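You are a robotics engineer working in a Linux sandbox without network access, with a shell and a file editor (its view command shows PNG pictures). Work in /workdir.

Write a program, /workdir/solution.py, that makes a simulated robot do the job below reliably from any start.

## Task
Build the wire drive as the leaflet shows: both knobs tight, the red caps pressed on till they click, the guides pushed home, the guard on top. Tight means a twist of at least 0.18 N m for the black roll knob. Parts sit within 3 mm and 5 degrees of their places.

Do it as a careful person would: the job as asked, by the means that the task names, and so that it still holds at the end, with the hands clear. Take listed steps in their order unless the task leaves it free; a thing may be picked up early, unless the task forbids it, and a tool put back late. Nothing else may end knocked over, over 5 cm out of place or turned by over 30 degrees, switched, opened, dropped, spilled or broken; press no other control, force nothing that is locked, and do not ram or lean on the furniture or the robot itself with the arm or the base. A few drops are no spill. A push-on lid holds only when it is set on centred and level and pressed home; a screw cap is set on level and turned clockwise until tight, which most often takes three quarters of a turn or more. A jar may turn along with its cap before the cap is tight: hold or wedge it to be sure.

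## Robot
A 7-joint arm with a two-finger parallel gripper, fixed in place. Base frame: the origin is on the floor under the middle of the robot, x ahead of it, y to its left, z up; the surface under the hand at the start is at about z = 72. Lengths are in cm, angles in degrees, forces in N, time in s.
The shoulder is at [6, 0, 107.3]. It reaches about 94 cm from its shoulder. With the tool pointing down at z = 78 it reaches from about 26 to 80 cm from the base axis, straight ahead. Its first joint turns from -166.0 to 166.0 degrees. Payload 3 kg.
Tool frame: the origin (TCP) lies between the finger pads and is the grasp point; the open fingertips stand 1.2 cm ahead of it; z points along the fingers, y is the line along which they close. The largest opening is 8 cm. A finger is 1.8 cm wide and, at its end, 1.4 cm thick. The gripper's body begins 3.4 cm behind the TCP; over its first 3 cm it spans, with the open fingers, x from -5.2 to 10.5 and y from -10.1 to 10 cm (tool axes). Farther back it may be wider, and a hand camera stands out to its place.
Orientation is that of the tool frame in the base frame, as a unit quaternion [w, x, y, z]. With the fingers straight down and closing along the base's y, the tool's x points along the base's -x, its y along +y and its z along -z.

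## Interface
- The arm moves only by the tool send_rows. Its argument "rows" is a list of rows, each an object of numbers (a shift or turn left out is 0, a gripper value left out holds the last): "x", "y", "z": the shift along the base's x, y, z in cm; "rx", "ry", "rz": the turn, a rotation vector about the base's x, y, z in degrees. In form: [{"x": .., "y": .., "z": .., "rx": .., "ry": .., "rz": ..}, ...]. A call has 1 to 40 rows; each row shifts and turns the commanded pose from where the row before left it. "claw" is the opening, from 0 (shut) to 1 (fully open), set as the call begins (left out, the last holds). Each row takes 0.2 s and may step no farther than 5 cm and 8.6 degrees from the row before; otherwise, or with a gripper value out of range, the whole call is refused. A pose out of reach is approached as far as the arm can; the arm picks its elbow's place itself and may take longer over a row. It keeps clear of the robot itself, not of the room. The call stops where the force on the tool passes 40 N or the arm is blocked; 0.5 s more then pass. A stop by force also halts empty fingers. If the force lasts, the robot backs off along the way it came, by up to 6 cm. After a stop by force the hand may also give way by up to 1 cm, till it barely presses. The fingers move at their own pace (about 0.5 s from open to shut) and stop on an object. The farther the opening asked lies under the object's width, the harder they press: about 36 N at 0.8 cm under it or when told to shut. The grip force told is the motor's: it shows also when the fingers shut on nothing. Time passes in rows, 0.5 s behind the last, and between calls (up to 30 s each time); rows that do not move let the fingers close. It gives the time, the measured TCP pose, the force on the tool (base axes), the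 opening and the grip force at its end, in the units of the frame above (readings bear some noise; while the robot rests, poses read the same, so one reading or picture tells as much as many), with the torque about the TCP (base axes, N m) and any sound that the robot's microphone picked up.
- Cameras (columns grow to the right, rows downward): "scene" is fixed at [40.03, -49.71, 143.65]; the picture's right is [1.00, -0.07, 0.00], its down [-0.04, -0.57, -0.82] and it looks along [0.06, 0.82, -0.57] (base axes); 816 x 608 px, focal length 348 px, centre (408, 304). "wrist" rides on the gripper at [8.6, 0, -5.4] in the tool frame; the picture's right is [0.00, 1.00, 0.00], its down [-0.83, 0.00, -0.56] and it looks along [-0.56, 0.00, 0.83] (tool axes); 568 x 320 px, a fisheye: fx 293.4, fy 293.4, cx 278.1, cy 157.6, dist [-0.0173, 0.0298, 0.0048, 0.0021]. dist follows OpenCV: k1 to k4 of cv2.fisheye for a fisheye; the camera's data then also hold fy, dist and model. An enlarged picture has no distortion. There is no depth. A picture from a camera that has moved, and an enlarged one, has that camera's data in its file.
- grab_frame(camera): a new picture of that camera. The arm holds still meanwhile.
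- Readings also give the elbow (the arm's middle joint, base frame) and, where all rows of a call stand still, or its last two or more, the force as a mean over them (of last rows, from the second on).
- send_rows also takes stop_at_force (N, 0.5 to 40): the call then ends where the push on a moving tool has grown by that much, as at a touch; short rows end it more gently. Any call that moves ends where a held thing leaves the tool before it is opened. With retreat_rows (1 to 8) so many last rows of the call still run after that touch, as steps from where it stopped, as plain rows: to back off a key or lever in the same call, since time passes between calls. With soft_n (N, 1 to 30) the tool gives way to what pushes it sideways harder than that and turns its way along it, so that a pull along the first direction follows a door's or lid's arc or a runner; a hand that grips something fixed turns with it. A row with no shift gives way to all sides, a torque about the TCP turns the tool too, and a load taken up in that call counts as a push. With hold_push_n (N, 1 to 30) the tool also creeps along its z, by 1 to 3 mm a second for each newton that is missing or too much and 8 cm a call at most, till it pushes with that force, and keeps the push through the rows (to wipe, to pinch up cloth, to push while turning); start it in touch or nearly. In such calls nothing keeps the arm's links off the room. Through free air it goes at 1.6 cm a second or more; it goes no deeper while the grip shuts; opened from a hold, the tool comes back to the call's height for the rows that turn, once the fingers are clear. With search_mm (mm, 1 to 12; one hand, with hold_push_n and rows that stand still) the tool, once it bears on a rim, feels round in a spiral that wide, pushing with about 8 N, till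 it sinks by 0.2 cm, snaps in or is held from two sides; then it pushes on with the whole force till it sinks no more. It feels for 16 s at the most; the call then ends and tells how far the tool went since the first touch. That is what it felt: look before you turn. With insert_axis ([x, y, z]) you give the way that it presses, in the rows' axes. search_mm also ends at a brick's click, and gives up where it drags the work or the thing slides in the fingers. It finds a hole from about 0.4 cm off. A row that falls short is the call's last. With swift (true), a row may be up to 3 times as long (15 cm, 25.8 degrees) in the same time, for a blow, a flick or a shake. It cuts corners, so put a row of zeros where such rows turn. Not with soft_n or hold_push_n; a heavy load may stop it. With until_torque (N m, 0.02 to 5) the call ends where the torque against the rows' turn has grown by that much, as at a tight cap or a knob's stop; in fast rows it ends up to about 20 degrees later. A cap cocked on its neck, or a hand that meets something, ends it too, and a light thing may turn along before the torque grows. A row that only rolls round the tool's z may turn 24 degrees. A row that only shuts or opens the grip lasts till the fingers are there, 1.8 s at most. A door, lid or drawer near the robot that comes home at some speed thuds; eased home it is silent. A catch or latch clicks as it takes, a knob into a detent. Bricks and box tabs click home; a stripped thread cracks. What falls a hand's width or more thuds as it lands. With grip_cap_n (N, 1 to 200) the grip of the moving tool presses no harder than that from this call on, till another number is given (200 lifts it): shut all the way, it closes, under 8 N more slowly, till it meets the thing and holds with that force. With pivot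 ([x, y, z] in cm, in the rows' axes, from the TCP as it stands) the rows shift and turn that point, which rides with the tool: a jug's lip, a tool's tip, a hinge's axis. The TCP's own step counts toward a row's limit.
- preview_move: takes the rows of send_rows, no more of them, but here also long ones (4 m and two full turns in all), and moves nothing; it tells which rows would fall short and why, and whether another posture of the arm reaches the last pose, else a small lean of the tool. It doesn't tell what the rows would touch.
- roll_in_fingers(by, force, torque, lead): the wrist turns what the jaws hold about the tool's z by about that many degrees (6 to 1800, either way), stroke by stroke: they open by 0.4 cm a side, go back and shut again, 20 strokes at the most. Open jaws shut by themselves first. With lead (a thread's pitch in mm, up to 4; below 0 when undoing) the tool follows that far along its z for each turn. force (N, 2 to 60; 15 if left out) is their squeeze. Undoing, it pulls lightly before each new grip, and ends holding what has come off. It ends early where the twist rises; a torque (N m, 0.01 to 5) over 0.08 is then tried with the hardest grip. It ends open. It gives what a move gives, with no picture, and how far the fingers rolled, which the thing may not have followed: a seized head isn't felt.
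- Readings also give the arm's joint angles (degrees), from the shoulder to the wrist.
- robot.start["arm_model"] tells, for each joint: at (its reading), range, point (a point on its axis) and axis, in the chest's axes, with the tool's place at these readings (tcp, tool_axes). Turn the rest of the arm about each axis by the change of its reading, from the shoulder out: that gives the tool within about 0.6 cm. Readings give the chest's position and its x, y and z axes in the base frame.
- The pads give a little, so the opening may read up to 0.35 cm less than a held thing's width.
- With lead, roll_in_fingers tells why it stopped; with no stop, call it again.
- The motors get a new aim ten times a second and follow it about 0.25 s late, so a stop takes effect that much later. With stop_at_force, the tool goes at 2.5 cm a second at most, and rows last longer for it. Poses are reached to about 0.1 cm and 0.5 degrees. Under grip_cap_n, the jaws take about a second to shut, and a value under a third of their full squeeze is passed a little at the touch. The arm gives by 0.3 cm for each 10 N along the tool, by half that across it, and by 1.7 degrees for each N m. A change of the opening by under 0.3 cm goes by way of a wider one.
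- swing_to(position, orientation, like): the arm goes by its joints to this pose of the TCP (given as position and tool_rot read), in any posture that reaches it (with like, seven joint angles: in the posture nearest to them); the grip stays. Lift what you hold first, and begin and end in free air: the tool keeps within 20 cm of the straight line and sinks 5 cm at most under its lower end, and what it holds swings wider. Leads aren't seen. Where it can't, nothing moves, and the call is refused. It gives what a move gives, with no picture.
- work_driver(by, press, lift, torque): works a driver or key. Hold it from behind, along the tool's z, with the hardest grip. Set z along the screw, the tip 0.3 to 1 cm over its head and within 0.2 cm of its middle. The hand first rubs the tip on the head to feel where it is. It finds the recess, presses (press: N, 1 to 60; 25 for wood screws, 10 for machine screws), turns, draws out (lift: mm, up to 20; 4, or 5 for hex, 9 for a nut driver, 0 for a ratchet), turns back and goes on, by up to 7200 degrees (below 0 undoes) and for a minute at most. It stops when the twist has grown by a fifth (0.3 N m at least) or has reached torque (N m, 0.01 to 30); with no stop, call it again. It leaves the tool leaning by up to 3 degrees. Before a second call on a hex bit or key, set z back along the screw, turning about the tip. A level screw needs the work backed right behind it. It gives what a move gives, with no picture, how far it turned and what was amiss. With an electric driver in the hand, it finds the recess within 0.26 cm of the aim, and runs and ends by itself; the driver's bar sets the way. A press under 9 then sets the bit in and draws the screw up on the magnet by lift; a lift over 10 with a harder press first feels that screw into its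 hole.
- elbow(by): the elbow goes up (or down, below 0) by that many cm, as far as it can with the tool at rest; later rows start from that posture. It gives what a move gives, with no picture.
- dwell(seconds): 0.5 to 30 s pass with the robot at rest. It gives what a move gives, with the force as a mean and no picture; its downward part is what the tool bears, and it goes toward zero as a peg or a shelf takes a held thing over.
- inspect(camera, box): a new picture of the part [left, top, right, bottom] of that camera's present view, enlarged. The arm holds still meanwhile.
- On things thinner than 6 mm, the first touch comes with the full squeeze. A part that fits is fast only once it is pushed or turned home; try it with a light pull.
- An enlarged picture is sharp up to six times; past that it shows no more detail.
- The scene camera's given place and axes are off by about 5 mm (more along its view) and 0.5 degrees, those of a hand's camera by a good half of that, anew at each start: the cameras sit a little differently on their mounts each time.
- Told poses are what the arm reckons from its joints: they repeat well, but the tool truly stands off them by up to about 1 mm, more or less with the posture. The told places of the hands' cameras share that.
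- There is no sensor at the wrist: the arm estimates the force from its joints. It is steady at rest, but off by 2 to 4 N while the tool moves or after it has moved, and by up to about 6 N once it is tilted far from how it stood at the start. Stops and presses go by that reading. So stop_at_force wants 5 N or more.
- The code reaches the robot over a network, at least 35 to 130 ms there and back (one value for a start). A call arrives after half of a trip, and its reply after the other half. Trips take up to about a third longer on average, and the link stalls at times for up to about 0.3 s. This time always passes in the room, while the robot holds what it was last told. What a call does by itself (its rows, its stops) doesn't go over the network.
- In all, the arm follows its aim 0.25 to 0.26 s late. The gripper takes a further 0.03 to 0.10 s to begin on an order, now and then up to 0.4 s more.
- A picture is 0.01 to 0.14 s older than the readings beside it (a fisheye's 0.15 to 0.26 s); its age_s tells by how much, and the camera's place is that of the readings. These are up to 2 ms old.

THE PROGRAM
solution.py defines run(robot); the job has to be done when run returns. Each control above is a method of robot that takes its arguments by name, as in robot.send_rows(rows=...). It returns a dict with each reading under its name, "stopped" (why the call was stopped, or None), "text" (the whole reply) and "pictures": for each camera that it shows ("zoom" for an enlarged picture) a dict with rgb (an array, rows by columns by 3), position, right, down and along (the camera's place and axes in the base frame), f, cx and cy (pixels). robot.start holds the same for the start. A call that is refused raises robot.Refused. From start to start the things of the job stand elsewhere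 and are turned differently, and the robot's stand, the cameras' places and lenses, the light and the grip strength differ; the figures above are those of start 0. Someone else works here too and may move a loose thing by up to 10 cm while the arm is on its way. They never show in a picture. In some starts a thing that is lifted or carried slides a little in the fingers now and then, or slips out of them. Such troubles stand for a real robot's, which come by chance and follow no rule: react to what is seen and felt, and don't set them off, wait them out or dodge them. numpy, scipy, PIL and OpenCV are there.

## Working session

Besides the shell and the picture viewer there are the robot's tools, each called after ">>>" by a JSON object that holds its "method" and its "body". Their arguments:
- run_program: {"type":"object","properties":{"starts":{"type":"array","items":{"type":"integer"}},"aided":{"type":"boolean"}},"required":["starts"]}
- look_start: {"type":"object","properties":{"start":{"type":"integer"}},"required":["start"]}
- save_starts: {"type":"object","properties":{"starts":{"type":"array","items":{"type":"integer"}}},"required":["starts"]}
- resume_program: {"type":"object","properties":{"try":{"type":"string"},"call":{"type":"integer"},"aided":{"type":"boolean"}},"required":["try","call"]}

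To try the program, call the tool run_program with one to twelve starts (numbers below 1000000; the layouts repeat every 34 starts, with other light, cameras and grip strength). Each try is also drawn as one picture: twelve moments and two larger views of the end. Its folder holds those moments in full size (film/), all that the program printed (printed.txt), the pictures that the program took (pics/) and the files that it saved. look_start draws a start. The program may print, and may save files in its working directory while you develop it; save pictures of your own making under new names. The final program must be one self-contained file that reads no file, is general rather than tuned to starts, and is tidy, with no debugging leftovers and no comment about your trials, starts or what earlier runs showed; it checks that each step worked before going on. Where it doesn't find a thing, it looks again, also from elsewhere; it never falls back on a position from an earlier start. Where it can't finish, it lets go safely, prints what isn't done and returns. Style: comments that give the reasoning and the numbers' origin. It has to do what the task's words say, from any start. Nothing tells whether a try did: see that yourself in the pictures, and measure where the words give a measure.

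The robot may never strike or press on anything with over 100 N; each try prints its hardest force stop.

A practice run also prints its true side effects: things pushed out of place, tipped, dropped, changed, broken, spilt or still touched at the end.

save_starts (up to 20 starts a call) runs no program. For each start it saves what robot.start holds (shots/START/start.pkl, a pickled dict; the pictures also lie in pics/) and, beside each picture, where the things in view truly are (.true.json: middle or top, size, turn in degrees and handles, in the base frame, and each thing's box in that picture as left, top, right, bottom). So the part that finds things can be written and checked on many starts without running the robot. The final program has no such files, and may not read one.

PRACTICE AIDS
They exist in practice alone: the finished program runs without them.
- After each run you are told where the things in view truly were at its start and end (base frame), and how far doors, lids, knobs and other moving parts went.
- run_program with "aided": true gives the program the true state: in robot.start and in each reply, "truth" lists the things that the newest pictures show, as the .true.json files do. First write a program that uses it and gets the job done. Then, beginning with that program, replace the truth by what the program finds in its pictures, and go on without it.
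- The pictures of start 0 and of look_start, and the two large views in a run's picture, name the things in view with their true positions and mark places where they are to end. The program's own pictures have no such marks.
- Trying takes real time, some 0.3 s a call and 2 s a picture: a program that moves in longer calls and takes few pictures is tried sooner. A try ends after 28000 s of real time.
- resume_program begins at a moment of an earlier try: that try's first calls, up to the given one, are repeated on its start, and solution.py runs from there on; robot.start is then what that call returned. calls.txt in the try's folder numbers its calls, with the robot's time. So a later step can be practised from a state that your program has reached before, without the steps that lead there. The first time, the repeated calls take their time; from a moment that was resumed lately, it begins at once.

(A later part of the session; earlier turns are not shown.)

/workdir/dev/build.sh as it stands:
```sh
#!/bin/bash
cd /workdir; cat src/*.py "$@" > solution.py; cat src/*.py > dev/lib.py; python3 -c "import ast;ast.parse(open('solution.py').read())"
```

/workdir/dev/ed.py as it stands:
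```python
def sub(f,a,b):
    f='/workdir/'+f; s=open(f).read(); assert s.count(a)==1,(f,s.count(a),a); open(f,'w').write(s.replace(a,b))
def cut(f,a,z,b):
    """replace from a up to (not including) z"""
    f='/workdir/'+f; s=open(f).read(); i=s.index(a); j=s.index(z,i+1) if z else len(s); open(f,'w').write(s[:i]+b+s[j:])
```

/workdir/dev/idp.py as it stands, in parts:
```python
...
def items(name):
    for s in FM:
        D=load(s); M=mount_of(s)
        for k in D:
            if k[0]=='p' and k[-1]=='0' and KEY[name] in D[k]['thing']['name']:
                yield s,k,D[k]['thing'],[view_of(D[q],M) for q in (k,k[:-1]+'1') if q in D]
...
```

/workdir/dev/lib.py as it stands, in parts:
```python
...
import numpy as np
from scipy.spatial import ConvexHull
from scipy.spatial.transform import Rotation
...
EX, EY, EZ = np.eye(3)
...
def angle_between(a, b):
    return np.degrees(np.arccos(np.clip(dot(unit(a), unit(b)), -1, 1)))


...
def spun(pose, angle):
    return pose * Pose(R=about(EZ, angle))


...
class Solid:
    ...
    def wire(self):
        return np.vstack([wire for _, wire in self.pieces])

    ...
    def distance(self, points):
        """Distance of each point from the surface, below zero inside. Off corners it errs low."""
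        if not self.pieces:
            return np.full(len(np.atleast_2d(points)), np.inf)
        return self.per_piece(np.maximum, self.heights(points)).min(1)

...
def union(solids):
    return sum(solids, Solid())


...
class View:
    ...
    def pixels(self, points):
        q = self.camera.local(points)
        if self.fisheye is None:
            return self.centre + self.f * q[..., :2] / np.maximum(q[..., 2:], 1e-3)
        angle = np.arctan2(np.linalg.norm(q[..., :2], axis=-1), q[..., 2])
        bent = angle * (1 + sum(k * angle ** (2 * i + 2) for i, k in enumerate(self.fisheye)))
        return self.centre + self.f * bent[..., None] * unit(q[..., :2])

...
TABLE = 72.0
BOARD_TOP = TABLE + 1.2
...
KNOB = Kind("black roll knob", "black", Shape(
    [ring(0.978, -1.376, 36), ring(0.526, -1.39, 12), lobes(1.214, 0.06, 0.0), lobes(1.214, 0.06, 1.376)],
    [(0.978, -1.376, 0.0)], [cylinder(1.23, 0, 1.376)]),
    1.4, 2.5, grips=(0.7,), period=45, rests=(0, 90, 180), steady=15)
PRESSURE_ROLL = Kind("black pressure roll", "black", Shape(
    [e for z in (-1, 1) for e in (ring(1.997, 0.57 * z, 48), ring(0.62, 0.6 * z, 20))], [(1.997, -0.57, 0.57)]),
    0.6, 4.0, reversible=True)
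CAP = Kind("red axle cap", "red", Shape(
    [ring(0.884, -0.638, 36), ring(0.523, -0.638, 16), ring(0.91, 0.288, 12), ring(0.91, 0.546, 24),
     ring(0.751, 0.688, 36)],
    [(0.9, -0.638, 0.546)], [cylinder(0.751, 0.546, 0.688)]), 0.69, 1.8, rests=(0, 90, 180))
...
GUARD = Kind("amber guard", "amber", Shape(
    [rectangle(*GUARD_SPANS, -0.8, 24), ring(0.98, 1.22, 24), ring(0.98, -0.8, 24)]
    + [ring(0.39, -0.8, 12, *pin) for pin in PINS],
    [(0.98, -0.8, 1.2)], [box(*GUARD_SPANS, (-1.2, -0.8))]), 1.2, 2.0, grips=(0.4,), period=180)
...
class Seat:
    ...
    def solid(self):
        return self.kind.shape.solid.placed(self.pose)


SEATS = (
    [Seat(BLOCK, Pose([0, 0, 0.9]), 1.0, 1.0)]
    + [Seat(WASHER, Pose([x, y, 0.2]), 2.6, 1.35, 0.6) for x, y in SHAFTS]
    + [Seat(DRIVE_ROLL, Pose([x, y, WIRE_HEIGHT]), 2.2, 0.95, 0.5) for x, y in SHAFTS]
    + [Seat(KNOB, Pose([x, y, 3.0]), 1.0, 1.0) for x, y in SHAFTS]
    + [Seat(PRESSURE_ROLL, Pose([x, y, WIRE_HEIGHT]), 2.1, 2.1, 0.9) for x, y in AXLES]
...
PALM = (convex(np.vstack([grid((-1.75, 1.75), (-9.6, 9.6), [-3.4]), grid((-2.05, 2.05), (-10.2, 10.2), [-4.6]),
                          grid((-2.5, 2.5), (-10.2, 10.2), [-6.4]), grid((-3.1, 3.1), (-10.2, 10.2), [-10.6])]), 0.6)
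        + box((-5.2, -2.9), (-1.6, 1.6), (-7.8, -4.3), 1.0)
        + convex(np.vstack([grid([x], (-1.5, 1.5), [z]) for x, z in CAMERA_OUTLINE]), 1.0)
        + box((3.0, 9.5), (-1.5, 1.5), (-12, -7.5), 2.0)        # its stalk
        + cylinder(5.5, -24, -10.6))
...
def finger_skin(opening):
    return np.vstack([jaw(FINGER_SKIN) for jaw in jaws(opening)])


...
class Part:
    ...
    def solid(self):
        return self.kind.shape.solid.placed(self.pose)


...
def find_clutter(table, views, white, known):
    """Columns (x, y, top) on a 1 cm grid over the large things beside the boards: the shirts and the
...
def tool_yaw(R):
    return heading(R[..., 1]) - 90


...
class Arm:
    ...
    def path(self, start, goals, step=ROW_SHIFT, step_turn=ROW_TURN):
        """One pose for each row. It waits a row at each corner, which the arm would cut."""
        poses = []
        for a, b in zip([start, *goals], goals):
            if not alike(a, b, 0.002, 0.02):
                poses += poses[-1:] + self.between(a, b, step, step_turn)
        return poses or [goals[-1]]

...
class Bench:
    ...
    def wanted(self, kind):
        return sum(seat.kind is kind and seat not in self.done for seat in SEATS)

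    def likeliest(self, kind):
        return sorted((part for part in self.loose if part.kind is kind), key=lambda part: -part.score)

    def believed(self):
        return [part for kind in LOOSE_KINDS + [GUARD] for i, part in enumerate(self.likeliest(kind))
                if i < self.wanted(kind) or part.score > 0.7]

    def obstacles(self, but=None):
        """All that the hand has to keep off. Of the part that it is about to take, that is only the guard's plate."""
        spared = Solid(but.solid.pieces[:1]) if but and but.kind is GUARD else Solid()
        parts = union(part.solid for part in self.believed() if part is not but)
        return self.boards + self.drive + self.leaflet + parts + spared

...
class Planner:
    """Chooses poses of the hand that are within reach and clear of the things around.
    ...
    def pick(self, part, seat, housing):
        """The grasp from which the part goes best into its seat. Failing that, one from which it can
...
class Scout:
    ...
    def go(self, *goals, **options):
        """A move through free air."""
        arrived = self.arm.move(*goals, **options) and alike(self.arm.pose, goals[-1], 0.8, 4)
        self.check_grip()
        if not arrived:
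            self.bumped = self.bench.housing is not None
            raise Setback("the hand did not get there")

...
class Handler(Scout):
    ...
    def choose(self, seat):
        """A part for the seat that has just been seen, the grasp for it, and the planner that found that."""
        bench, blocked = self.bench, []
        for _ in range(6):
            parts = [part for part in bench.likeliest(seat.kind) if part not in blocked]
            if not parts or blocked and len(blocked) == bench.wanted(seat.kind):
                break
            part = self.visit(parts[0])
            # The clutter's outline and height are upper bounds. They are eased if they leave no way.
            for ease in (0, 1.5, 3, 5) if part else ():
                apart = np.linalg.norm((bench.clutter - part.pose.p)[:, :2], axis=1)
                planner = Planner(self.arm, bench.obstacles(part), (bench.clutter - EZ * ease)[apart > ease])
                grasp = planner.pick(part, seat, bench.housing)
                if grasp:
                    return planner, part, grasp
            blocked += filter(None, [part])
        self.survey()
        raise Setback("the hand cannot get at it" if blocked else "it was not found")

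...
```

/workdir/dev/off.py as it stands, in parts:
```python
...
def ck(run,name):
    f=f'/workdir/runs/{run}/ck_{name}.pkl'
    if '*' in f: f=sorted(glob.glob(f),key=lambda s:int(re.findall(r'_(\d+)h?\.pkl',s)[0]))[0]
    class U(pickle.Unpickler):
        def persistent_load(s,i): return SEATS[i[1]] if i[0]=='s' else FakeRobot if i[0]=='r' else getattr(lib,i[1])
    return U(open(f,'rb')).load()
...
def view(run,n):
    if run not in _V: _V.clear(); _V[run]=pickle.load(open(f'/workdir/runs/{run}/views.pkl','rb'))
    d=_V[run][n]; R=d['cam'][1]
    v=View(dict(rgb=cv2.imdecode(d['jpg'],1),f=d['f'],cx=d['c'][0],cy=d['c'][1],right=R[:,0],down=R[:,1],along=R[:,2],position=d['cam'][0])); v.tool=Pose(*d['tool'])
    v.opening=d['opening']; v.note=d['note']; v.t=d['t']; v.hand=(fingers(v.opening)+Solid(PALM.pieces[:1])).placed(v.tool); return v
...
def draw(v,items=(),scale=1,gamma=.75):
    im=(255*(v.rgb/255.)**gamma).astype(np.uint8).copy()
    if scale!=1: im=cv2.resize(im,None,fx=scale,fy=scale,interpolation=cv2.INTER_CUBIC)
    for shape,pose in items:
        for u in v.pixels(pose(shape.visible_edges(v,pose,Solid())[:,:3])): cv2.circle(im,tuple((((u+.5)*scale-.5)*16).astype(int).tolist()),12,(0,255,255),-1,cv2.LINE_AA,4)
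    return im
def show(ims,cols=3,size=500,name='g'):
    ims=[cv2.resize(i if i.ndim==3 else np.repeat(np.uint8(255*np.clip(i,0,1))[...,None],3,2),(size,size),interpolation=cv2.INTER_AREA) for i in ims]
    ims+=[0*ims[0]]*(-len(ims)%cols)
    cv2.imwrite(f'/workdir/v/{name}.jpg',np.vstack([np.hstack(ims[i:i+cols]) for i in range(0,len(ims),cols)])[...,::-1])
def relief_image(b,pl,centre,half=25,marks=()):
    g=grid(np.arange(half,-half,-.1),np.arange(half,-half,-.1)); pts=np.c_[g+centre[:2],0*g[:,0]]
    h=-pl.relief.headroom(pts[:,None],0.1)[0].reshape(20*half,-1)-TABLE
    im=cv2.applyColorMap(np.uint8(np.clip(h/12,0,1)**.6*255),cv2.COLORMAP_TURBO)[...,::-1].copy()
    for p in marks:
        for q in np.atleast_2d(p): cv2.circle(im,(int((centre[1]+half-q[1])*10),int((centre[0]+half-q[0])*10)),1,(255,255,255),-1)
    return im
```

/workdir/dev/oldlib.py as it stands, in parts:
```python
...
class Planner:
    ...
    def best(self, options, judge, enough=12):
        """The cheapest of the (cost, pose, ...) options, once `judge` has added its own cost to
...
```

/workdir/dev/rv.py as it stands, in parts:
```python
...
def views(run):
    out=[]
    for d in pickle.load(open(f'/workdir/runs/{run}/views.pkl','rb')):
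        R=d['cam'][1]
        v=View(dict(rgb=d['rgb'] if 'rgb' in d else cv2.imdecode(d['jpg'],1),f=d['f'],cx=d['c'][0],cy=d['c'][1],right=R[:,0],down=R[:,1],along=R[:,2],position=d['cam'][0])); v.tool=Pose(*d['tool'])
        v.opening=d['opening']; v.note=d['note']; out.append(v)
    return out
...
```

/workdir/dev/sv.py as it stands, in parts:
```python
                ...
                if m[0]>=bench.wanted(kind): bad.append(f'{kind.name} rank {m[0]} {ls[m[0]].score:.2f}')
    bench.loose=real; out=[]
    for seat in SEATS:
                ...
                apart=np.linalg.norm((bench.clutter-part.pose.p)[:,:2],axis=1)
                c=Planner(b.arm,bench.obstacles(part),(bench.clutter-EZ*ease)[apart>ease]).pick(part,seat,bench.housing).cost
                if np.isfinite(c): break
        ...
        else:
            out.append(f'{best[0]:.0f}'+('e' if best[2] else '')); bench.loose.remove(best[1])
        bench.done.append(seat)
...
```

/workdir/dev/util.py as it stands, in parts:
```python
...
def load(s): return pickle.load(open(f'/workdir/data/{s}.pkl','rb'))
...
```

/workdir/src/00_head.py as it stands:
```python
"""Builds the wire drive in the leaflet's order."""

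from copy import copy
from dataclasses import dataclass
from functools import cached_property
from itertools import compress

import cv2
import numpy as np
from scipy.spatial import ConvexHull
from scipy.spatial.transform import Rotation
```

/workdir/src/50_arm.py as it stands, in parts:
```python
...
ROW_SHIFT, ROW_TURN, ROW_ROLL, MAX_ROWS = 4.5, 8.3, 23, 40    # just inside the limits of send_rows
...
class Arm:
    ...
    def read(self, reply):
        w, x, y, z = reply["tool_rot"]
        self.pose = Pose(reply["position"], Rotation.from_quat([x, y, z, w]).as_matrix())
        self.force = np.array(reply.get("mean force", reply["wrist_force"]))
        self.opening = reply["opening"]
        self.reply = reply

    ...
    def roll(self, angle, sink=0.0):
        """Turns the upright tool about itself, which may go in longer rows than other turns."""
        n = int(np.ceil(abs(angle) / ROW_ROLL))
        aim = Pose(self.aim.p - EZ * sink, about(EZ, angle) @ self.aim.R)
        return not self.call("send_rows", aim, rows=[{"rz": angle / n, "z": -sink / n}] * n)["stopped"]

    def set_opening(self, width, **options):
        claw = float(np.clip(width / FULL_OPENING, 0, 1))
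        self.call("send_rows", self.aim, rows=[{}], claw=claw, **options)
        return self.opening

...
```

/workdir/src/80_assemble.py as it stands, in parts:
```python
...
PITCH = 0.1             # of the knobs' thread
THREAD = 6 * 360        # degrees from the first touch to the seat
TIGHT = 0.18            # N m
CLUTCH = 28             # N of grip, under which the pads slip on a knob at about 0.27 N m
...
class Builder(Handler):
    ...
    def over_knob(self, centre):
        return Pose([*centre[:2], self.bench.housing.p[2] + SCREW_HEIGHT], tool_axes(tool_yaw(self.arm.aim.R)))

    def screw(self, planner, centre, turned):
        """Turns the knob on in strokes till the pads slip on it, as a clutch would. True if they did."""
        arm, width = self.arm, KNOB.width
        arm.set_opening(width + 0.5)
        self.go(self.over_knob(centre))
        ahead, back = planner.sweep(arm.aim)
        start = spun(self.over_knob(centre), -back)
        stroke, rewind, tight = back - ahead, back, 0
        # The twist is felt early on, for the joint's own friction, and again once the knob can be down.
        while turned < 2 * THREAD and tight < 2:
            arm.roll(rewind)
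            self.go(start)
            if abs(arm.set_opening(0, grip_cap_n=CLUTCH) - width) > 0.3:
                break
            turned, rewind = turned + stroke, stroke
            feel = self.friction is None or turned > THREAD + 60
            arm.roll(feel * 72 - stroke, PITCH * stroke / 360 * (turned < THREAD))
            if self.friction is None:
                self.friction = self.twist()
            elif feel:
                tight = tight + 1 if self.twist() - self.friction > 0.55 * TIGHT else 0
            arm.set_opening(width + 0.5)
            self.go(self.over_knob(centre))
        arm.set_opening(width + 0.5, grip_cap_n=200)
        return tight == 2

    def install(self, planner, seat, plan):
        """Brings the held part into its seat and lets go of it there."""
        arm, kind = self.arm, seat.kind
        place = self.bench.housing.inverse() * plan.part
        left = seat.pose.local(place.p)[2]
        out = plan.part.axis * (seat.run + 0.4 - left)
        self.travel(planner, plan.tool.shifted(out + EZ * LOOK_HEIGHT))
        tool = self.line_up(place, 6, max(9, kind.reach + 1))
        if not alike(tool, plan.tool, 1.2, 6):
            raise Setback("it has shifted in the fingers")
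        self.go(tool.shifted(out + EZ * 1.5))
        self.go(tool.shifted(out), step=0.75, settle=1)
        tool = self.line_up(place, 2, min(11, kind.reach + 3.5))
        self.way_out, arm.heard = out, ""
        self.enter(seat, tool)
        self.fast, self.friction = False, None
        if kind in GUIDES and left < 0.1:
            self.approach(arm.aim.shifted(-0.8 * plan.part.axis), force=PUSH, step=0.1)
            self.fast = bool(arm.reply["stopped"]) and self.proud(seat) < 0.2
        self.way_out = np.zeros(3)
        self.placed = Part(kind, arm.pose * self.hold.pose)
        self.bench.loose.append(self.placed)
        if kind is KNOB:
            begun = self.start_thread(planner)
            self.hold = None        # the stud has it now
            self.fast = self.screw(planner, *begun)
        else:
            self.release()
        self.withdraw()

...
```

View /workdir/v/g.jpg

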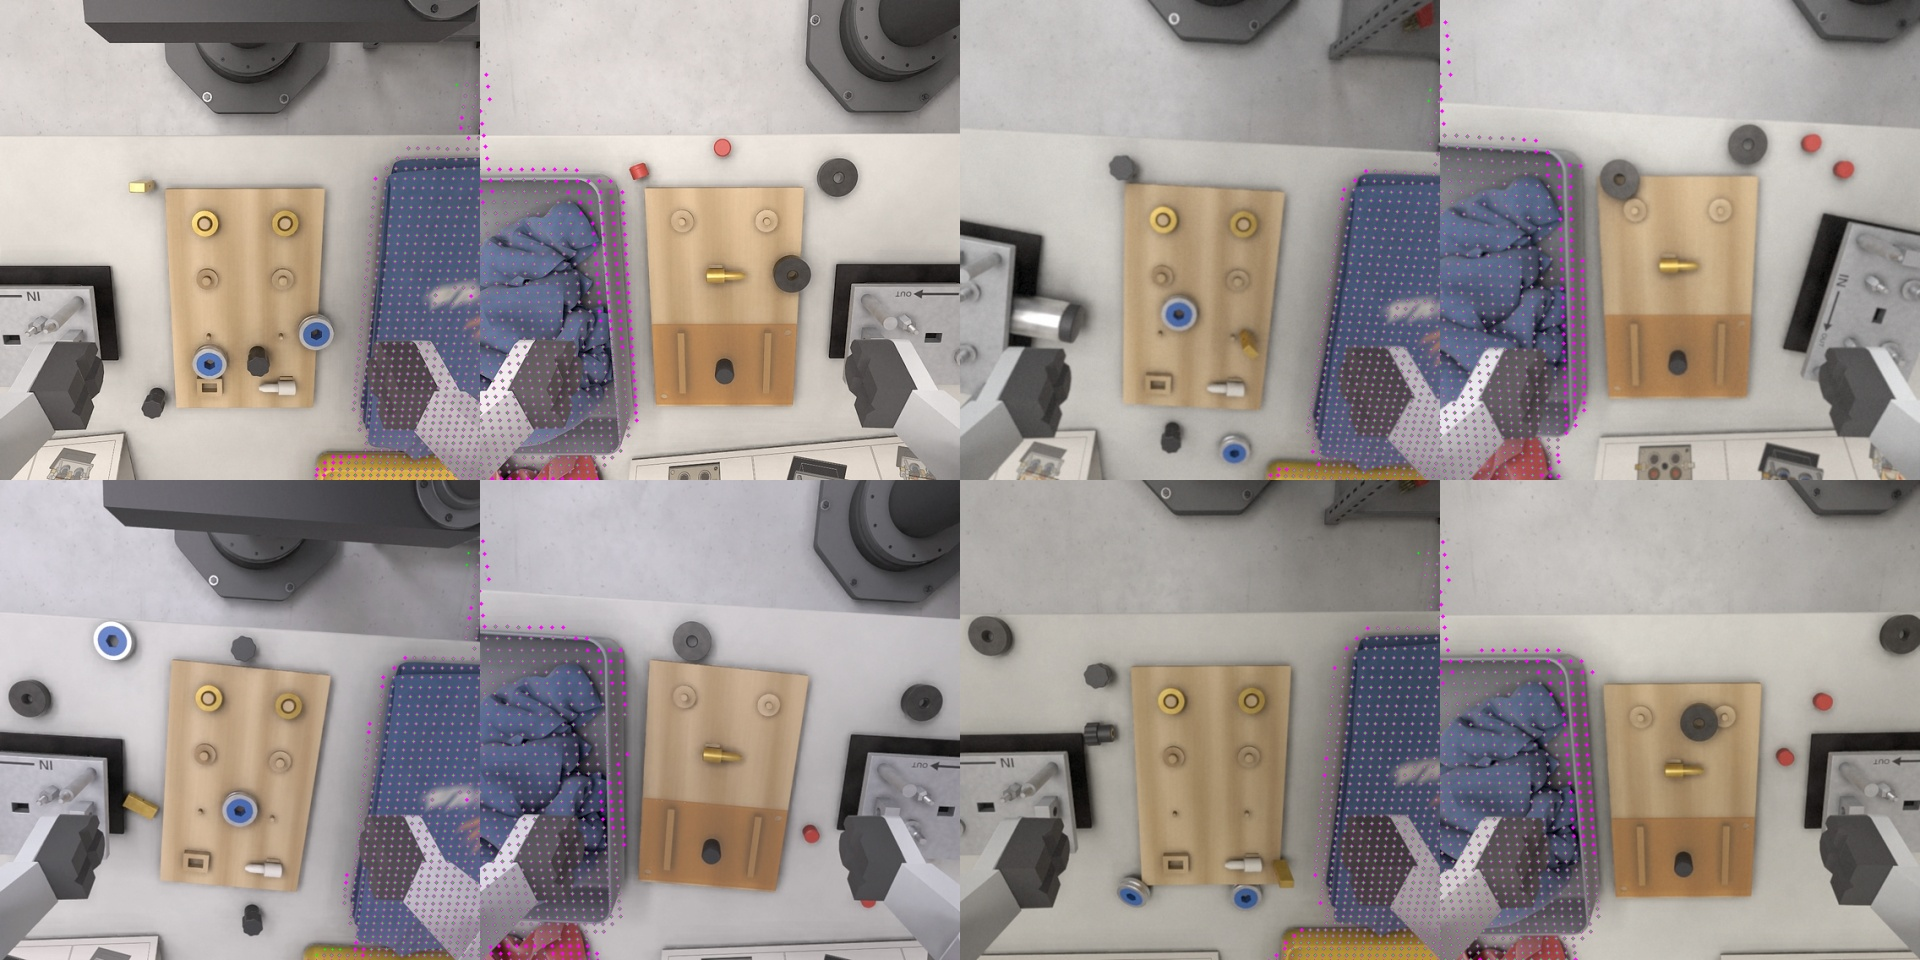

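```bash
cd /workdir; export OMP_NUM_THREADS=1 OPENBLAS_NUM_THREADS=1
cat > /tmp/e.py <<'E'
from ed import *
cut('src/80_assemble.py','''        start = spun(self.over_knob(centre), -back)''','    def install','''        end, short_of_end, twists = spun(self.over_knob(centre), -ahead), -ahead, []
        # The twist is felt early on, for the joint's own friction, and again once the knob can be down.
        # Two strokes that slip with a quarter to spare will do; a weak grip gets four.
        while turned < 2 * THREAD and len(twists) < (2 if twists and np.mean(twists) > 1.25 * TIGHT else 4):
            stroke = FEEL if twists else back - ahead       # on a knob that is down, a fast stroke jerks the hand
            arm.roll(stroke - short_of_end)
            self.go(spun(end, -stroke))
            if abs(arm.set_opening(0, grip_cap_n=CLUTCH) - width) > 0.3:
                twists = []
                break
            turned, short_of_end = turned + stroke, 0
            feel = self.friction is None or turned > THREAD + 60
            arm.roll(feel * FEEL - stroke, PITCH * stroke / 360 * (turned < THREAD))
            if self.friction is None:
                self.friction = self.twist()
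            elif feel:
                twist = self.twist() - self.friction
                twists = twists + [twist] if twist > 0.55 * TIGHT else []
            arm.set_opening(width + 0.5)
            self.go(self.over_knob(centre))
        arm.set_opening(width + 0.5, grip_cap_n=200)
        if len(twists) > 1:
            print(f"{KNOB.name}: tightened to about {np.mean(twists):.2f} N m")
        return len(twists) > 1

''')
sub('src/50_arm.py','''        n = int(np.ceil(abs(angle) / ROW_ROLL))''','''        n = int(abs(angle) / ROW_ROLL) + 1''')
E
PYTHONPATH=$PYTHONPATH:/workdir/dev python3 /tmp/e.py; dev/build.sh dev/aid.py
python3 - <<'E'
import re
s=open('/workdir/dev/sv.py').read()
s=s.replace("bench.loose=real; out=[]","""bench.loose=[p for p in real if p.kind is GUARD]; views=[view(run,i) for i in range(1,7)]
    bench.clutter=find_clutter(bench.table,views,b.white,bench.obstacles())
    bench.loose=real; out=[]
    bench.clutter=bench.clutter[union(p.solid for p in real).distance(bench.clutter*[1,1,0]+EZ*BOARD_TOP)>1]""").replace("(bench.clutter-EZ*ease)[apart>ease]","(bench.clutter-EZ*ease/2)[apart>ease]").replace("('e' if best[2] else '')","(f'e{best[2]:.0f}' if best[2] else '')")
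open('/workdir/dev/sv.py','w').write(s)
E
(timeout 570 python3 dev/sv.py 024 > /tmp/sv1.txt 2>&1 &  timeout 570 python3 dev/sv.py 023 025 > /tmp/sv2.txt 2>&1; wait); cat /tmp/sv1.txt /tmp/sv2.txt
```

```text
4    1    3    3    2    4    0    0    5  8e5   41    1    2    3    0 []
5    0    3    3    3    2    0    0    5    7    1    1    2    7    0 []
6    1    3   62    2    3    0    0    5    7    2    2    3    3    1 []
7    0    3    3    3    4    0    0    5   35    1    1    2    3    0 []
11    0    3   62    6    4   61    0    5    6    1    2    2    6    0 []
13    0    2    3    2    3    0    0    4    7    1    1    5    2    0 []
15    3    3    2    3    7    0    0    5    6    3    1    4    9    1 []
16    0    3    3   33   34    0    0    4   15   67    1    5    3    0 []
17    1    3    2    2   33    0    0    7    7   68    1    2    7    0 []
19    5    3    3    4    3    0    0    5    6    1    1    2    7    0 []
21    0    3    3    3    3   31    1    4    7    1    4    2    3    0 []
22    0    3    3    7   13    0   64    5    6    3    2    2    4    5 []
1    0    3    3    4    2    1   32   11    7    2    1    4    3    0 []
2    0    3    3    4    2    0   61    5    9   67    2    2    3    0 []
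3    0    3   62    3    8    0   61    5    7    1    1    2    4    0 []
8    0    3    3    5    2    0    0    6    7 65e5    1    2    3    0 []
9    0    3    4    2   39   32    1    4   36    1    2    4   10    2 []
10    0    3    3    2    3    0  157    5   35   67    1    2    3    0 []
12  129    3    4    2    3    0    0    7    7    2    1    2    3    1 []
14    1    3    3    3   33   61    0    5    8    4    1    2    3    0 []
14    1    3   63    3   33   61    0    6    9    1    4    2    3    0 []
16    0    2    3    7   34    0    0    4   65   67    1    5    2    0 []
20    0    3    3    2    4    0    0    5   34    1    5    2    3    0 []
20    0    3   63    2    5    0    0    4   10    1    4    2    3    0 []
22    0    3    3    6   33   65    0    5    6    2    5    2    4    4 []
23   36    3    3    2   34    0    0    5    7   67    2    2    4    1 []
```

```bash
cd /workdir; export OMP_NUM_THREADS=1 OPENBLAS_NUM_THREADS=1; ls -d runs/024* | tr '\n' ' '; python3 - <<'E'
import json,glob
for n in (4,8):
    T=json.load(open(glob.glob(f'/workdir/shots/{n}/pics/*scene*.true.json')[0])); T=T if isinstance(T,list) else T.get('things',T)
    for t in T:
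        if not any(w in t['name'] for w in ('washer','guide','knob','blue drive')): print(n,{k:v for k,v in t.items() if k not in('box',)})
E
```

```text
runs/024_start11 runs/024_start13 runs/024_start15 runs/024_start16 runs/024_start17 runs/024_start19 runs/024_start21 runs/024_start22 runs/024_start4 runs/024_start5 runs/024_start6 runs/024_start7 4 {'name': 'wire drive housing', 'centre': [22.6, 54.6, 78.1], 'size': [17.0, 17.8, 12.2], 'yaw': -2.0, 'tilt': 0, 'foot_top_z': [72.0, 84.2]}
4 {'name': 'black pressure roll', 'centre': [28.9, 38.8, 72.6], 'size': [4.0, 4.0, 1.2], 'yaw': 16.0, 'tilt': 0, 'foot_top_z': [72.0, 73.2]}
4 {'name': 'black pressure roll', 'centre': [53.6, 36.3, 73.5], 'size': [4.0, 4.0, 1.2], 'yaw': -131.0, 'tilt': 30, 'foot_top_z': [71.6, 75.4]}
4 {'name': 'amber guard', 'centre': [46.5, 57.5, 75.2], 'size': [16.4, 10.4, 2.4], 'yaw': 0.0, 'tilt': 0, 'foot_top_z': [74.0, 76.4]}
4 {'name': 'red axle cap', 'centre': [45.9, 41.9, 73.9], 'size': [1.8, 1.8, 1.4], 'yaw': -158.0, 'tilt': 0, 'foot_top_z': [73.2, 74.5]}
4 {'name': 'red axle cap', 'centre': [47.8, 35.7, 72.7], 'size': [1.8, 1.8, 1.4], 'yaw': -128.0, 'tilt': 0, 'foot_top_z': [72.0, 73.3]}
4 {'name': 'roll board', 'centre': [0.6, 51.3, 73.3], 'size': [17.0, 27.0, 2.6], 'yaw': -3.0, 'tilt': 0, 'foot_top_z': [72.0, 74.6]}
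8 {'name': 'wire drive housing', 'centre': [25.3, 54.6, 78.1], 'size': [17.0, 17.8, 12.2], 'yaw': 0.0, 'tilt': 0, 'foot_top_z': [72.0, 84.2]}
8 {'name': 'black pressure roll', 'centre': [34.5, 36.0, 72.6], 'size': [4.0, 4.0, 1.2], 'yaw': -170.0, 'tilt': 0, 'foot_top_z': [72.0, 73.2]}
8 {'name': 'black pressure roll', 'centre': [39.1, 46.4, 73.8], 'size': [4.0, 4.0, 1.2], 'yaw': -49.0, 'tilt': 0, 'foot_top_z': [73.2, 74.4]}
8 {'name': 'amber guard', 'centre': [46.5, 57.5, 75.2], 'size': [16.4, 10.4, 2.4], 'yaw': 0.0, 'tilt': 0, 'foot_top_z': [74.0, 76.4]}
8 {'name': 'red axle cap', 'centre': [55.5, 35.3, 72.9], 'size': [1.8, 1.8, 1.4], 'yaw': 20.0, 'tilt': 90, 'foot_top_z': [71.8, 73.9]}
8 {'name': 'red axle cap', 'centre': [46.7, 32.9, 72.7], 'size': [1.8, 1.8, 1.4], 'yaw': -84.0, 'tilt': 0, 'foot_top_z': [72.0, 73.3]}
8 {'name': 'roll board', 'centre': [1.5, 50.5, 73.3], 'size': [17.0, 27.0, 2.6], 'yaw': 0.0, 'tilt': 0, 'foot_top_z': [72.0, 74.6]}
```

```bash
cd /workdir; export OMP_NUM_THREADS=1 OPENBLAS_NUM_THREADS=1; cat > /tmp/c.py <<'E'
from off import *
ims=[]
for run,kind,xy,ndone in [('024_start4',PRESSURE_ROLL,(53.6,36.3),8),('025_start110',CAP,(55.5,35.3),10)]:
    b=ck(run,'survey1'); bench=b.bench; views=[view(run,i) for i in range(1,7)]
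    keep=bench.loose; bench.loose=[p for p in keep if p.kind is GUARD]
    c=find_clutter(bench.table,views,b.white,bench.obstacles()); bench.loose=keep
    part=min(bench.likeliest(kind),key=lambda p:np.linalg.norm(p.pose.p[:2]-xy))
    bench.done=SEATS[:ndone]; bench.loose=[p for p in bench.believed() if bench.wanted(p.kind)]
    c=c[part.solid.distance(c*[1,1,0]+EZ*BOARD_TOP)>1]
    for ease in (0,1.5,3,5):
        apart=np.linalg.norm((c-part.pose.p)[:,:2],axis=1)
        pl=Planner(b.arm,bench.obstacles(part),(c-EZ*ease/2)[apart>ease]); g=pl.pick(part,SEATS[ndone],bench.housing)
        print(run,ease,g.cost,g and (round(tool_yaw(g.tool.R)),round(angle_between(g.tool.axis,-EZ))),np.sort(apart)[:3])
    v=views[4]; im=draw(v,scale=3); 
    for q in v.pixels(c*[1,1,0]+EZ*78): cv2.circle(im,tuple((q*3+1).astype(int).tolist()),3,(255,0,255),-1)
    q=(v.pixels(part.pose.p)*3).astype(int); ims.append(im[max(0,q[1]-250):q[1]+350,max(0,q[0]-300):q[0]+300])
    ims.append(relief_image(b,Planner(b.arm,bench.obstacles(part),c),part.pose.p,15,[g.tool(np.vstack([PALM.wire[PALM.wire[:,2]>-7],finger_skin(g.hold.width+.9)]))]))
show(ims,4,450)
E
PYTHONPATH=$PYTHONPATH:/workdir/dev python3 /tmp/c.py
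```

```text
024_start4 0 inf Plan(cost=inf, tool=None, hold=None) [3.347 3.397 3.542]
024_start4 1.5 inf Plan(cost=inf, tool=None, hold=None) [3.347 3.397 3.542]
024_start4 3 inf Plan(cost=inf, tool=None, hold=None) [3.347 3.397 3.542]
024_start4 5 7.974661780343011 (73, 36) [3.347 3.397 3.542]
025_start110 0 inf Plan(cost=inf, tool=None, hold=None) [2.194 2.571 2.649]
025_start110 1.5 inf Plan(cost=inf, tool=None, hold=None) [2.194 2.571 2.649]
025_start110 3 inf Plan(cost=inf, tool=None, hold=None) [2.194 2.571 2.649]
025_start110 5 64.63291648077401 (-251, 10) [2.194 2.571 2.649]
```

View /workdir/v/g.jpg

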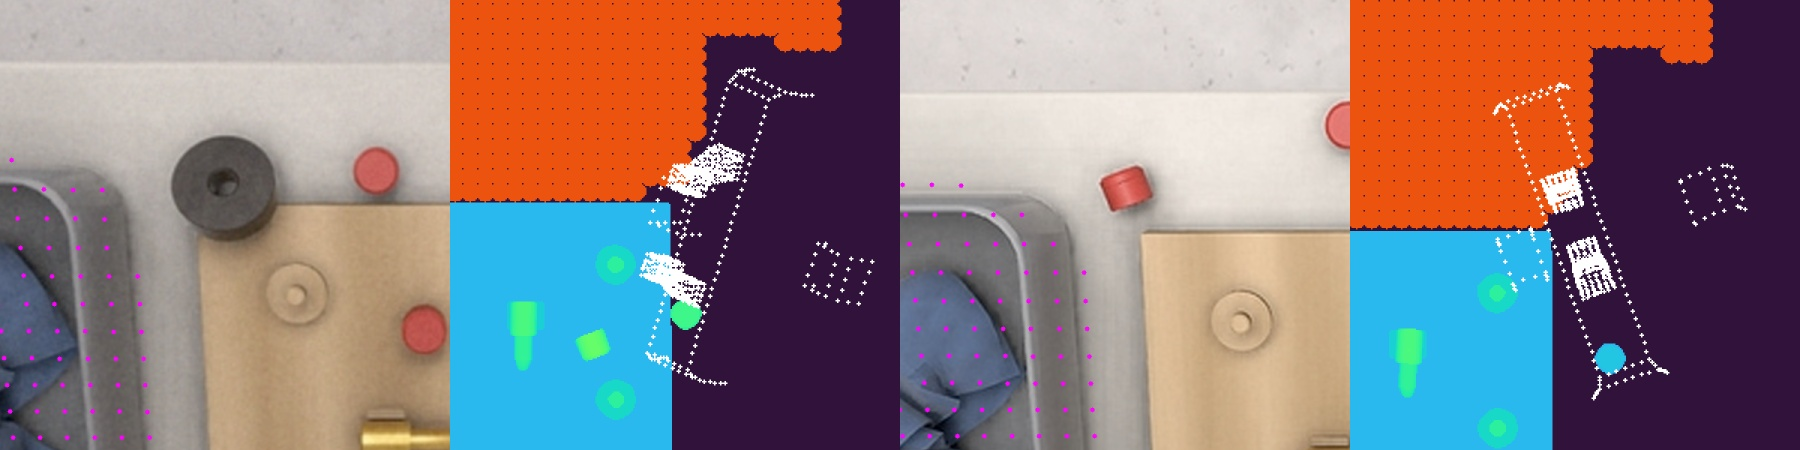

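```bash
cd /workdir; export OMP_NUM_THREADS=1 OPENBLAS_NUM_THREADS=1
cat > /tmp/e.py <<'E'
from ed import *
sub('src/00_head.py','import ConvexHull','import ConvexHull, cKDTree')
sub('src/70_build.py','''            for ease in (0, 1.5, 3, 5) if part else ():
                apart = np.linalg.norm((bench.clutter - part.pose.p)[:, :2], axis=1)
                clutter = (bench.clutter - EZ * ease / 2)[apart > ease]
                planner = Planner(self.arm, bench.obstacles(part), clutter, self.shunned)
''','''            for ease in ((0, 1.0), (1, 0.82), (2, 0.74), (4, 0.7)) if part else ():
                planner = Planner(self.arm, bench.obstacles(part), shrunk(bench.clutter, *ease), self.shunned)
''')
open('/workdir/src/40_survey.py','a').write('''

def shrunk(columns, inset, share):
    """The columns that lie so many cells inside the outline, with that share of their height."""
    neighbours = cKDTree(columns[:, :2]).query_ball_point(columns[:, :2], inset + 0.1, return_length=True)
    inner = columns[neighbours == neighbours.max(initial=0)]
    return np.c_[inner[:, :2], TABLE + share * (inner[:, 2] - TABLE)]
''')
E
PYTHONPATH=$PYTHONPATH:/workdir/dev python3 /tmp/e.py; dev/build.sh dev/aid.py
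python3 - <<'E'
s=open('/tmp/c.py').read()
s=s.replace("for ease in (0,1.5,3,5):","for ease in ((0, 1.0), (1, 0.82), (2, 0.74), (4, 0.7)):").replace("(c-EZ*ease/2)[apart>ease]","shrunk(c,*ease)")
open('/tmp/c.py','w').write(s)
s=open('/workdir/dev/sv.py').read()
s=s.replace("for ease in (0,1.5,3,5):","for ease,share in ((0, 1.0), (1, 0.82), (2, 0.74), (4, 0.7)):").replace("(bench.clutter-EZ*ease/2)[apart>ease]","shrunk(bench.clutter,ease,share)")
open('/workdir/dev/sv.py','w').write(s)
E
PYTHONPATH=$PYTHONPATH:/workdir/dev python3 /tmp/c.py; python3 -c "
import sys; sys.path.insert(0,'dev')
from lib import *
print(shrunk(np.zeros((0,3)),1,.8))"
```

```text
024_start4 (0, 1.0) inf Plan(cost=inf, tool=None, hold=None) [3.347 3.397 3.542]
024_start4 (1, 0.82) 8.90522539047466 (64, 36) [3.347 3.397 3.542]
024_start4 (2, 0.74) 6.707088518531824 (-269, 36) [3.347 3.397 3.542]
024_start4 (4, 0.7) 6.707088518531824 (-269, 36) [3.347 3.397 3.542]
025_start110 (0, 1.0) inf Plan(cost=inf, tool=None, hold=None) [2.194 2.571 2.649]
025_start110 (1, 0.82) 155.84956368232395 (-100, 35) [2.194 2.571 2.649]
025_start110 (2, 0.74) 44.426483767248925 (-71, 51) [2.194 2.571 2.649]
025_start110 (4, 0.7) 38.03725259557831 (-71, 50) [2.194 2.571 2.649]
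[]
```

>>> {"method": "run_program", "body": {"starts": [194,195,196,197,198,199,200,201,202,203,174,178]}}

```text
start 194: the program ran to its end; ended at 834 s after 616 calls; force stops 0; side effects: none; picture: runs/026_start194/film.png
truly, at the start (base frame, cm): wire drive housing middle [19.5, 71.7, 78.1], turned -176.0 degrees; brass thrust washer middle [-7.7, 55.5, 74.2], turned 0.0 degrees; blue drive roll middle [13.0, 52.5, 72.6], turned -5.0 degrees; black pressure roll middle [22.5, 56.6, 72.6], turned -73.0 degrees; brass thrust washer middle [0.7, 55.5, 74.2], turned 0.0 degrees; blue drive roll middle [-6.6, 50.1, 73.2], turned 112.0 degrees; black pressure roll middle [44.1, 48.7, 72.6], turned 123.0 degrees; white inlet guide middle [-7.3, 75.6, 73.9], turned 90.0 degrees; brass outlet guide middle [41.0, 65.0, 73.9], turned -81.0 degrees; brass guide block middle [6.5, 62.6, 73.9], turned -146.0 degrees; amber guard middle [39.5, 75.9, 75.2], turned 8.0 degrees; black roll knob middle [4.8, 82.7, 73.4], turned 134.0 degrees; red axle cap middle [17.5, 51.8, 72.7], turned 102.0 degrees; black roll knob middle [6.9, 48.7, 73.4], turned -132.0 degrees; red axle cap middle [33.7, 62.0, 73.9], turned 14.0 degrees
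truly, at the end (base frame, cm): wire drive housing middle [19.5, 71.7, 78.1], turned -178.0 degrees; blue drive roll middle [22.7, 76.7, 79.2], turned 3.0 degrees; black pressure roll middle [22.9, 72.7, 79.2], turned -137.0 degrees; blue drive roll middle [15.9, 76.4, 79.2], turned 61.0 degrees; black pressure roll middle [16.1, 72.4, 79.2], turned 155.0 degrees; white inlet guide middle [26.7, 74.8, 79.2], turned -51.0 degrees; brass outlet guide middle [12.1, 74.3, 79.2], turned 76.0 degrees; brass guide block middle [19.4, 74.6, 79.1], turned 3.0 degrees; amber guard middle [19.4, 74.5, 84.4], turned 2.0 degrees; black roll knob middle [22.7, 76.7, 81.2], turned 161.0 degrees; red axle cap middle [16.1, 72.4, 80.5], turned 108.0 degrees; black roll knob middle [15.9, 76.4, 81.2], turned -106.0 degrees; red axle cap middle [22.9, 72.7, 80.5], turned -14.0 degrees; wire drive leaflet middle [22.5, 100.2, 85.3], turned -8.0 degrees; guard board middle [40.6, 68.9, 73.1], turned 8.0 degrees; roll board middle [-3.5, 65.5, 73.3], turned 0.0 degrees
                                                                                                                                                                                                                                                                                                                                                                                                                                                                                                                                                                                                                                                                                                                                                                                                                                                                                                                                                                                                                                                                                                                                                                                                                                                                                                                                                                                    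                                                                                                                                                                                                                                                                                                                                                                                                                                                                                                                                                                                                                                                                                                                                                                                                                                                                                                                                                                                                                                                                                                                                                                                               
END 14 done; []

start 195: the program ran to its end; ended at 938 s after 700 calls; force stops 0; side effects: none; picture: runs/026_start195/film.png
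truly, at the start (base frame, cm): wire drive housing middle [19.0, 58.5, 78.1], turned 0.0 degrees; brass thrust washer middle [-7.7, 45.5, 74.2], turned 0.0 degrees; blue drive roll middle [-10.6, 39.2, 72.6], turned 49.0 degrees; black pressure roll middle [34.1, 72.2, 72.6], turned -7.0 degrees; brass thrust washer middle [0.7, 45.5, 74.2], turned 0.0 degrees; blue drive roll middle [5.8, 56.7, 73.5], turned -1.0 degrees; black pressure roll middle [32.3, 53.5, 73.5], turned 97.0 degrees; white inlet guide middle [-7.3, 65.6, 73.9], turned 90.0 degrees; brass outlet guide middle [41.4, 51.6, 73.9], turned -90.0 degrees; brass guide block middle [13.4, 42.8, 73.9], turned -9.0 degrees; amber guard middle [41.5, 62.5, 75.2], turned 0.0 degrees; black roll knob middle [6.1, 41.3, 73.4], turned 97.0 degrees; red axle cap middle [17.4, 37.5, 72.7], turned 61.0 degrees; black roll knob middle [7.5, 65.5, 73.4], turned 23.0 degrees; red axle cap middle [32.6, 39.1, 72.7], turned -123.0 degrees
truly, at the end (base frame, cm): wire drive housing middle [19.0, 58.4, 78.1], turned 0.0 degrees; blue drive roll middle [22.3, 53.5, 79.2], turned 179.0 degrees; black pressure roll middle [15.6, 57.6, 79.2], turned -32.0 degrees; blue drive roll middle [15.5, 53.5, 79.2], turned -1.0 degrees; black pressure roll middle [22.4, 57.5, 79.2], turned 7.0 degrees; white inlet guide middle [11.7, 55.6, 79.2], turned 104.0 degrees; brass outlet guide middle [26.3, 55.4, 79.2], turned 142.0 degrees; brass guide block middle [18.9, 55.5, 79.1], turned -1.0 degrees; amber guard middle [19.0, 55.5, 84.4], turned -1.0 degrees; black roll knob middle [22.3, 53.5, 81.2], turned 128.0 degrees; red axle cap middle [22.4, 57.5, 80.5], turned 158.0 degrees; black roll knob middle [15.5, 53.5, 81.2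], turned 14.0 degrees; red axle cap middle [15.6, 57.6, 80.5], turned -143.0 degrees; guard board middle [41.5, 55.5, 73.1], turned 0.0 degrees; roll board middle [-3.5, 55.5, 73.3], turned 0.0 degrees; wire drive leaflet middle [28.8, 88.3, 85.3], turned 4.0 degrees
                                                                                                                                                                                                                                                                                                                                                                                                                                                                                                                                                                                                                                                                                                                                                                                                                                                                                                                                                                                                                                                                                                                                                                                                                                                                                                                                                                                                                                                                                                                                                                                                                                                                                                                                                                                                                                                                                                                                                                                                                                                                                                                                                                                                                   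                                                                                                                                                                                                                                               
END 14 done; [(0, 'the boards, the leaflet and th'), (0, 'the boards, the leaflet and th'), (1, 'it has tipped in the fingers')]

start 196: the program ran to its end; ended at 832 s after 662 calls; force stops 0; side effects: none; picture: runs/026_start196/film.png
truly, at the start (base frame, cm): wire drive housing middle [26.8, 59.1, 78.1], turned -89.0 degrees; brass thrust washer middle [1.3, 44.0, 74.2], turned -1.0 degrees; blue drive roll middle [16.3, 38.1, 72.6], turned 24.0 degrees; black pressure roll middle [39.3, 45.3, 72.6], turned -93.0 degrees; brass thrust washer middle [9.7, 43.8, 74.2], turned -1.0 degrees; blue drive roll middle [-4.6, 50.4, 73.2], turned -8.0 degrees; black pressure roll middle [40.2, 71.2, 72.6], turned 83.0 degrees; white inlet guide middle [2.1, 64.0, 73.9], turned 89.0 degrees; brass outlet guide middle [52.8, 50.4, 73.9], turned -90.0 degrees; brass guide block middle [25.5, 44.7, 73.9], turned -55.0 degrees; amber guard middle [52.9, 61.3, 75.2], turned 0.0 degrees; black roll knob middle [17.3, 43.1, 73.3], turned -106.0 degrees; red axle cap middle [23.4, 38.9, 72.7], turned -112.0 degrees; black roll knob middle [6.3, 51.7, 74.6], turned -125.0 degrees; red axle cap middle [34.6, 46.7, 72.7], turned 12.0 degrees; guard board middle [52.9, 54.3, 73.1], turned 0.0 degrees
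truly, at the end (base frame, cm): wire drive housing middle [26.8, 59.1, 78.1], turned -89.0 degrees; blue drive roll middle [21.8, 62.4, 79.2], turned 30.0 degrees; black pressure roll middle [25.9, 62.5, 79.2], turned -23.0 degrees; blue drive roll middle [21.9, 55.7, 79.2], turned 90.0 degrees; black pressure roll middle [25.9, 55.7, 79.2], turned -15.0 degrees; white inlet guide middle [23.8, 66.4, 79.2], turned 15.0 degrees; brass outlet guide middle [24.0, 51.8, 79.2], turned 13.0 degrees; brass guide block middle [23.9, 59.1, 79.1], turned -89.0 degrees; amber guard middle [23.9, 59.1, 84.4], turned -89.0 degrees; black roll knob middle [21.8, 62.4, 81.2], turned 35.0 degrees; red axle cap middle [25.8, 62.5, 80.5], turned -94.0 degrees; black roll knob middle [21.9, 55.6, 81.2], turned -118.0 degrees; red axle cap middle [25.9, 55.7, 80.5], turned 40.0 degrees; roll board middle [5.7, 53.9, 73.3], turned -1.0 degrees; wire drive leaflet middle [26.1, 89.6, 85.3], turned -3.0 degrees; guard board middle [52.9, 54.3, 73.1], turned 0.0 degrees
                                                                                                                                                                                                                                                                                                                                                                                                                                                                                                                                                                                                                                                                                                                                                                                                                                                                                                                                                                                                                                                                                                                                                                                                                                                                                                                                                                                     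                                                                                                                                                                                                                                                                                                                                                                                                                                                                                                                                                                                                                                                                                                                                                                                                                                                                                                                                                                                                                                                                                                                                                                                              
END 14 done; []

start 197: the program ran to its end; ended at 1152 s after 883 calls; force stops 0; side effects: none; picture: runs/026_start197/film.png
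truly, at the start (base frame, cm): wire drive housing middle [14.0, 53.5, 78.1], turned 0.0 degrees; brass thrust washer middle [-12.7, 40.5, 74.2], turned 0.0 degrees; blue drive roll middle [-18.7, 40.0, 73.2], turned -3.0 degrees; black pressure roll middle [26.9, 45.4, 73.4], turned 116.0 degrees; brass thrust washer middle [-4.3, 40.5, 74.2], turned 0.0 degrees; blue drive roll middle [-10.0, 47.0, 74.0], turned -89.0 degrees; black pressure roll middle [21.9, 34.3, 72.6], turned 32.0 degrees; white inlet guide middle [-12.3, 60.6, 73.9], turned 90.0 degrees; brass outlet guide middle [36.4, 46.6, 73.9], turned -90.0 degrees; brass guide block middle [18.4, 65.7, 73.9], turned -70.0 degrees; amber guard middle [36.5, 57.5, 75.2], turned 0.0 degrees; black roll knob middle [1.7, 51.8, 73.4], turned -69.0 degrees; red axle cap middle [25.3, 40.4, 72.7], turned -175.0 degrees; black roll knob middle [-10.3, 68.1, 73.4], turned -96.0 degrees; red axle cap middle [45.8, 48.5, 72.9], turned -88.0 degrees; guard board middle [36.5, 50.5, 73.1], turned 0.0 degrees
truly, at the end (base frame, cm): wire drive housing middle [14.0, 53.4, 78.1], turned -1.0 degrees; blue drive roll middle [10.5, 48.5, 79.2], turned -61.0 degrees; black pressure roll middle [17.3, 52.5, 79.2], turned 39.0 degrees; blue drive roll middle [17.3, 48.4, 79.2], turned -61.0 degrees; black pressure roll middle [10.6, 52.5, 79.2], turned -8.0 degrees; white inlet guide middle [6.6, 50.6, 79.2], turned 105.0 degrees; brass outlet guide middle [21.3, 50.4, 79.2], turned -106.0 degrees; brass guide block middle [13.9, 50.4, 79.1], turned -1.0 degrees; amber guard middle [13.9, 50.4, 84.4], turned -1.0 degrees; black roll knob middle [10.5, 48.5, 81.2], turned -88.0 degrees; red axle cap middle [10.6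, 52.5, 80.5], turned 92.0 degrees; black roll knob middle [17.3, 48.4, 81.2], turned -101.0 degrees; red axle cap middle [17.4, 52.4, 80.5], turned -113.0 degrees; roll board middle [-8.5, 50.5, 73.3], turned 0.0 degrees; guard board middle [36.5, 50.5, 73.1], turned 0.0 degrees; wire drive leaflet middle [20.9, 80.3, 85.3], turned 3.0 degrees
                                                                                                                                                                                                                                                                                                                                                                                                                                                                                                                                                                                                                                                                                                                                                                                                                                                                                                                                                                                                                                                                                                                                                                                                                                                                                                                                                                                                                                                                                                                                                                                                                                                                                                                                                                                                                                                                                                                                                                                                                                                                                                                                     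                                                                                                                                                                                                                                                   
END 14 done; [(10, 'it is no longer there'), (10, 'it is no longer there'), (10, 'it is no longer there'), (10, 'it is no longer there'), (13, 'it does not go in'), (13, 'it has tipped in the fingers')]

start 198: the program ran to its end; ended at 876 s after 666 calls; force stops 0; side effects: none; picture: runs/026_start198/film.png
truly, at the start (base frame, cm): wire drive housing middle [18.3, 55.9, 78.1], turned -113.0 degrees; brass thrust washer middle [-7.7, 40.5, 74.2], turned 0.0 degrees; blue drive roll middle [-7.7, 50.0, 74.0], turned 57.0 degrees; black pressure roll middle [44.0, 42.5, 74.0], turned -71.0 degrees; brass thrust washer middle [0.7, 40.5, 74.2], turned 0.0 degrees; blue drive roll middle [-0.7, 33.7, 72.6], turned 16.0 degrees; black pressure roll middle [13.7, 35.3, 72.6], turned -137.0 degrees; white inlet guide middle [-7.3, 60.6, 73.9], turned 90.0 degrees; brass outlet guide middle [41.8, 48.5, 73.9], turned -86.0 degrees; brass guide block middle [2.5, 56.7, 75.1], turned -136.0 degrees; amber guard middle [41.2, 59.4, 75.2], turned 4.0 degrees; black roll knob middle [-1.0, 66.9, 73.3], turned 0.0 degrees; red axle cap middle [44.8, 33.9, 72.7], turned 102.0 degrees; black roll knob middle [-6.1, 34.4, 73.4], turned -93.0 degrees; red axle cap middle [35.9, 51.1, 73.9], turned 143.0 degrees; roll board middle [-3.5, 50.5, 73.3], turned 0.0 degrees
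truly, at the end (base frame, cm): wire drive housing middle [18.2, 55.9, 78.1], turned -113.0 degrees; blue drive roll middle [15.1, 60.9, 79.2], turned 6.0 degrees; black pressure roll middle [18.7, 59.3, 79.2], turned -104.0 degrees; blue drive roll middle [12.3, 54.7, 79.2], turned 6.0 degrees; black pressure roll middle [16.1, 53.1, 79.2], turned -150.0 degrees; white inlet guide middle [18.4, 63.7, 79.2], turned -8.0 degrees; brass outlet guide middle [12.7, 50.3, 79.2], turned 112.0 degrees; brass guide block middle [15.5, 57.0, 79.1], turned 67.0 degrees; amber guard middle [15.5, 57.0, 84.4], turned 67.0 degrees; black roll knob middle [12.3, 54.7, 81.2], turned -92.0 degrees; red axle cap middle [16.1, 53.1, 80.5], turned 138.0 degrees; black roll knob middle [15.0, 60.9, 81.2], turned -76.0 degrees; red axle cap middle [18.8, 59.3, 80.5], turned 165.0 degrees; roll board middle [-3.5, 50.5, 73.3], turned 0.0 degrees; wire drive leaflet middle [19.9, 85.4, 85.3], turned 10.0 degrees; guard board middle [41.7, 52.5, 73.1], turned 4.0 degrees
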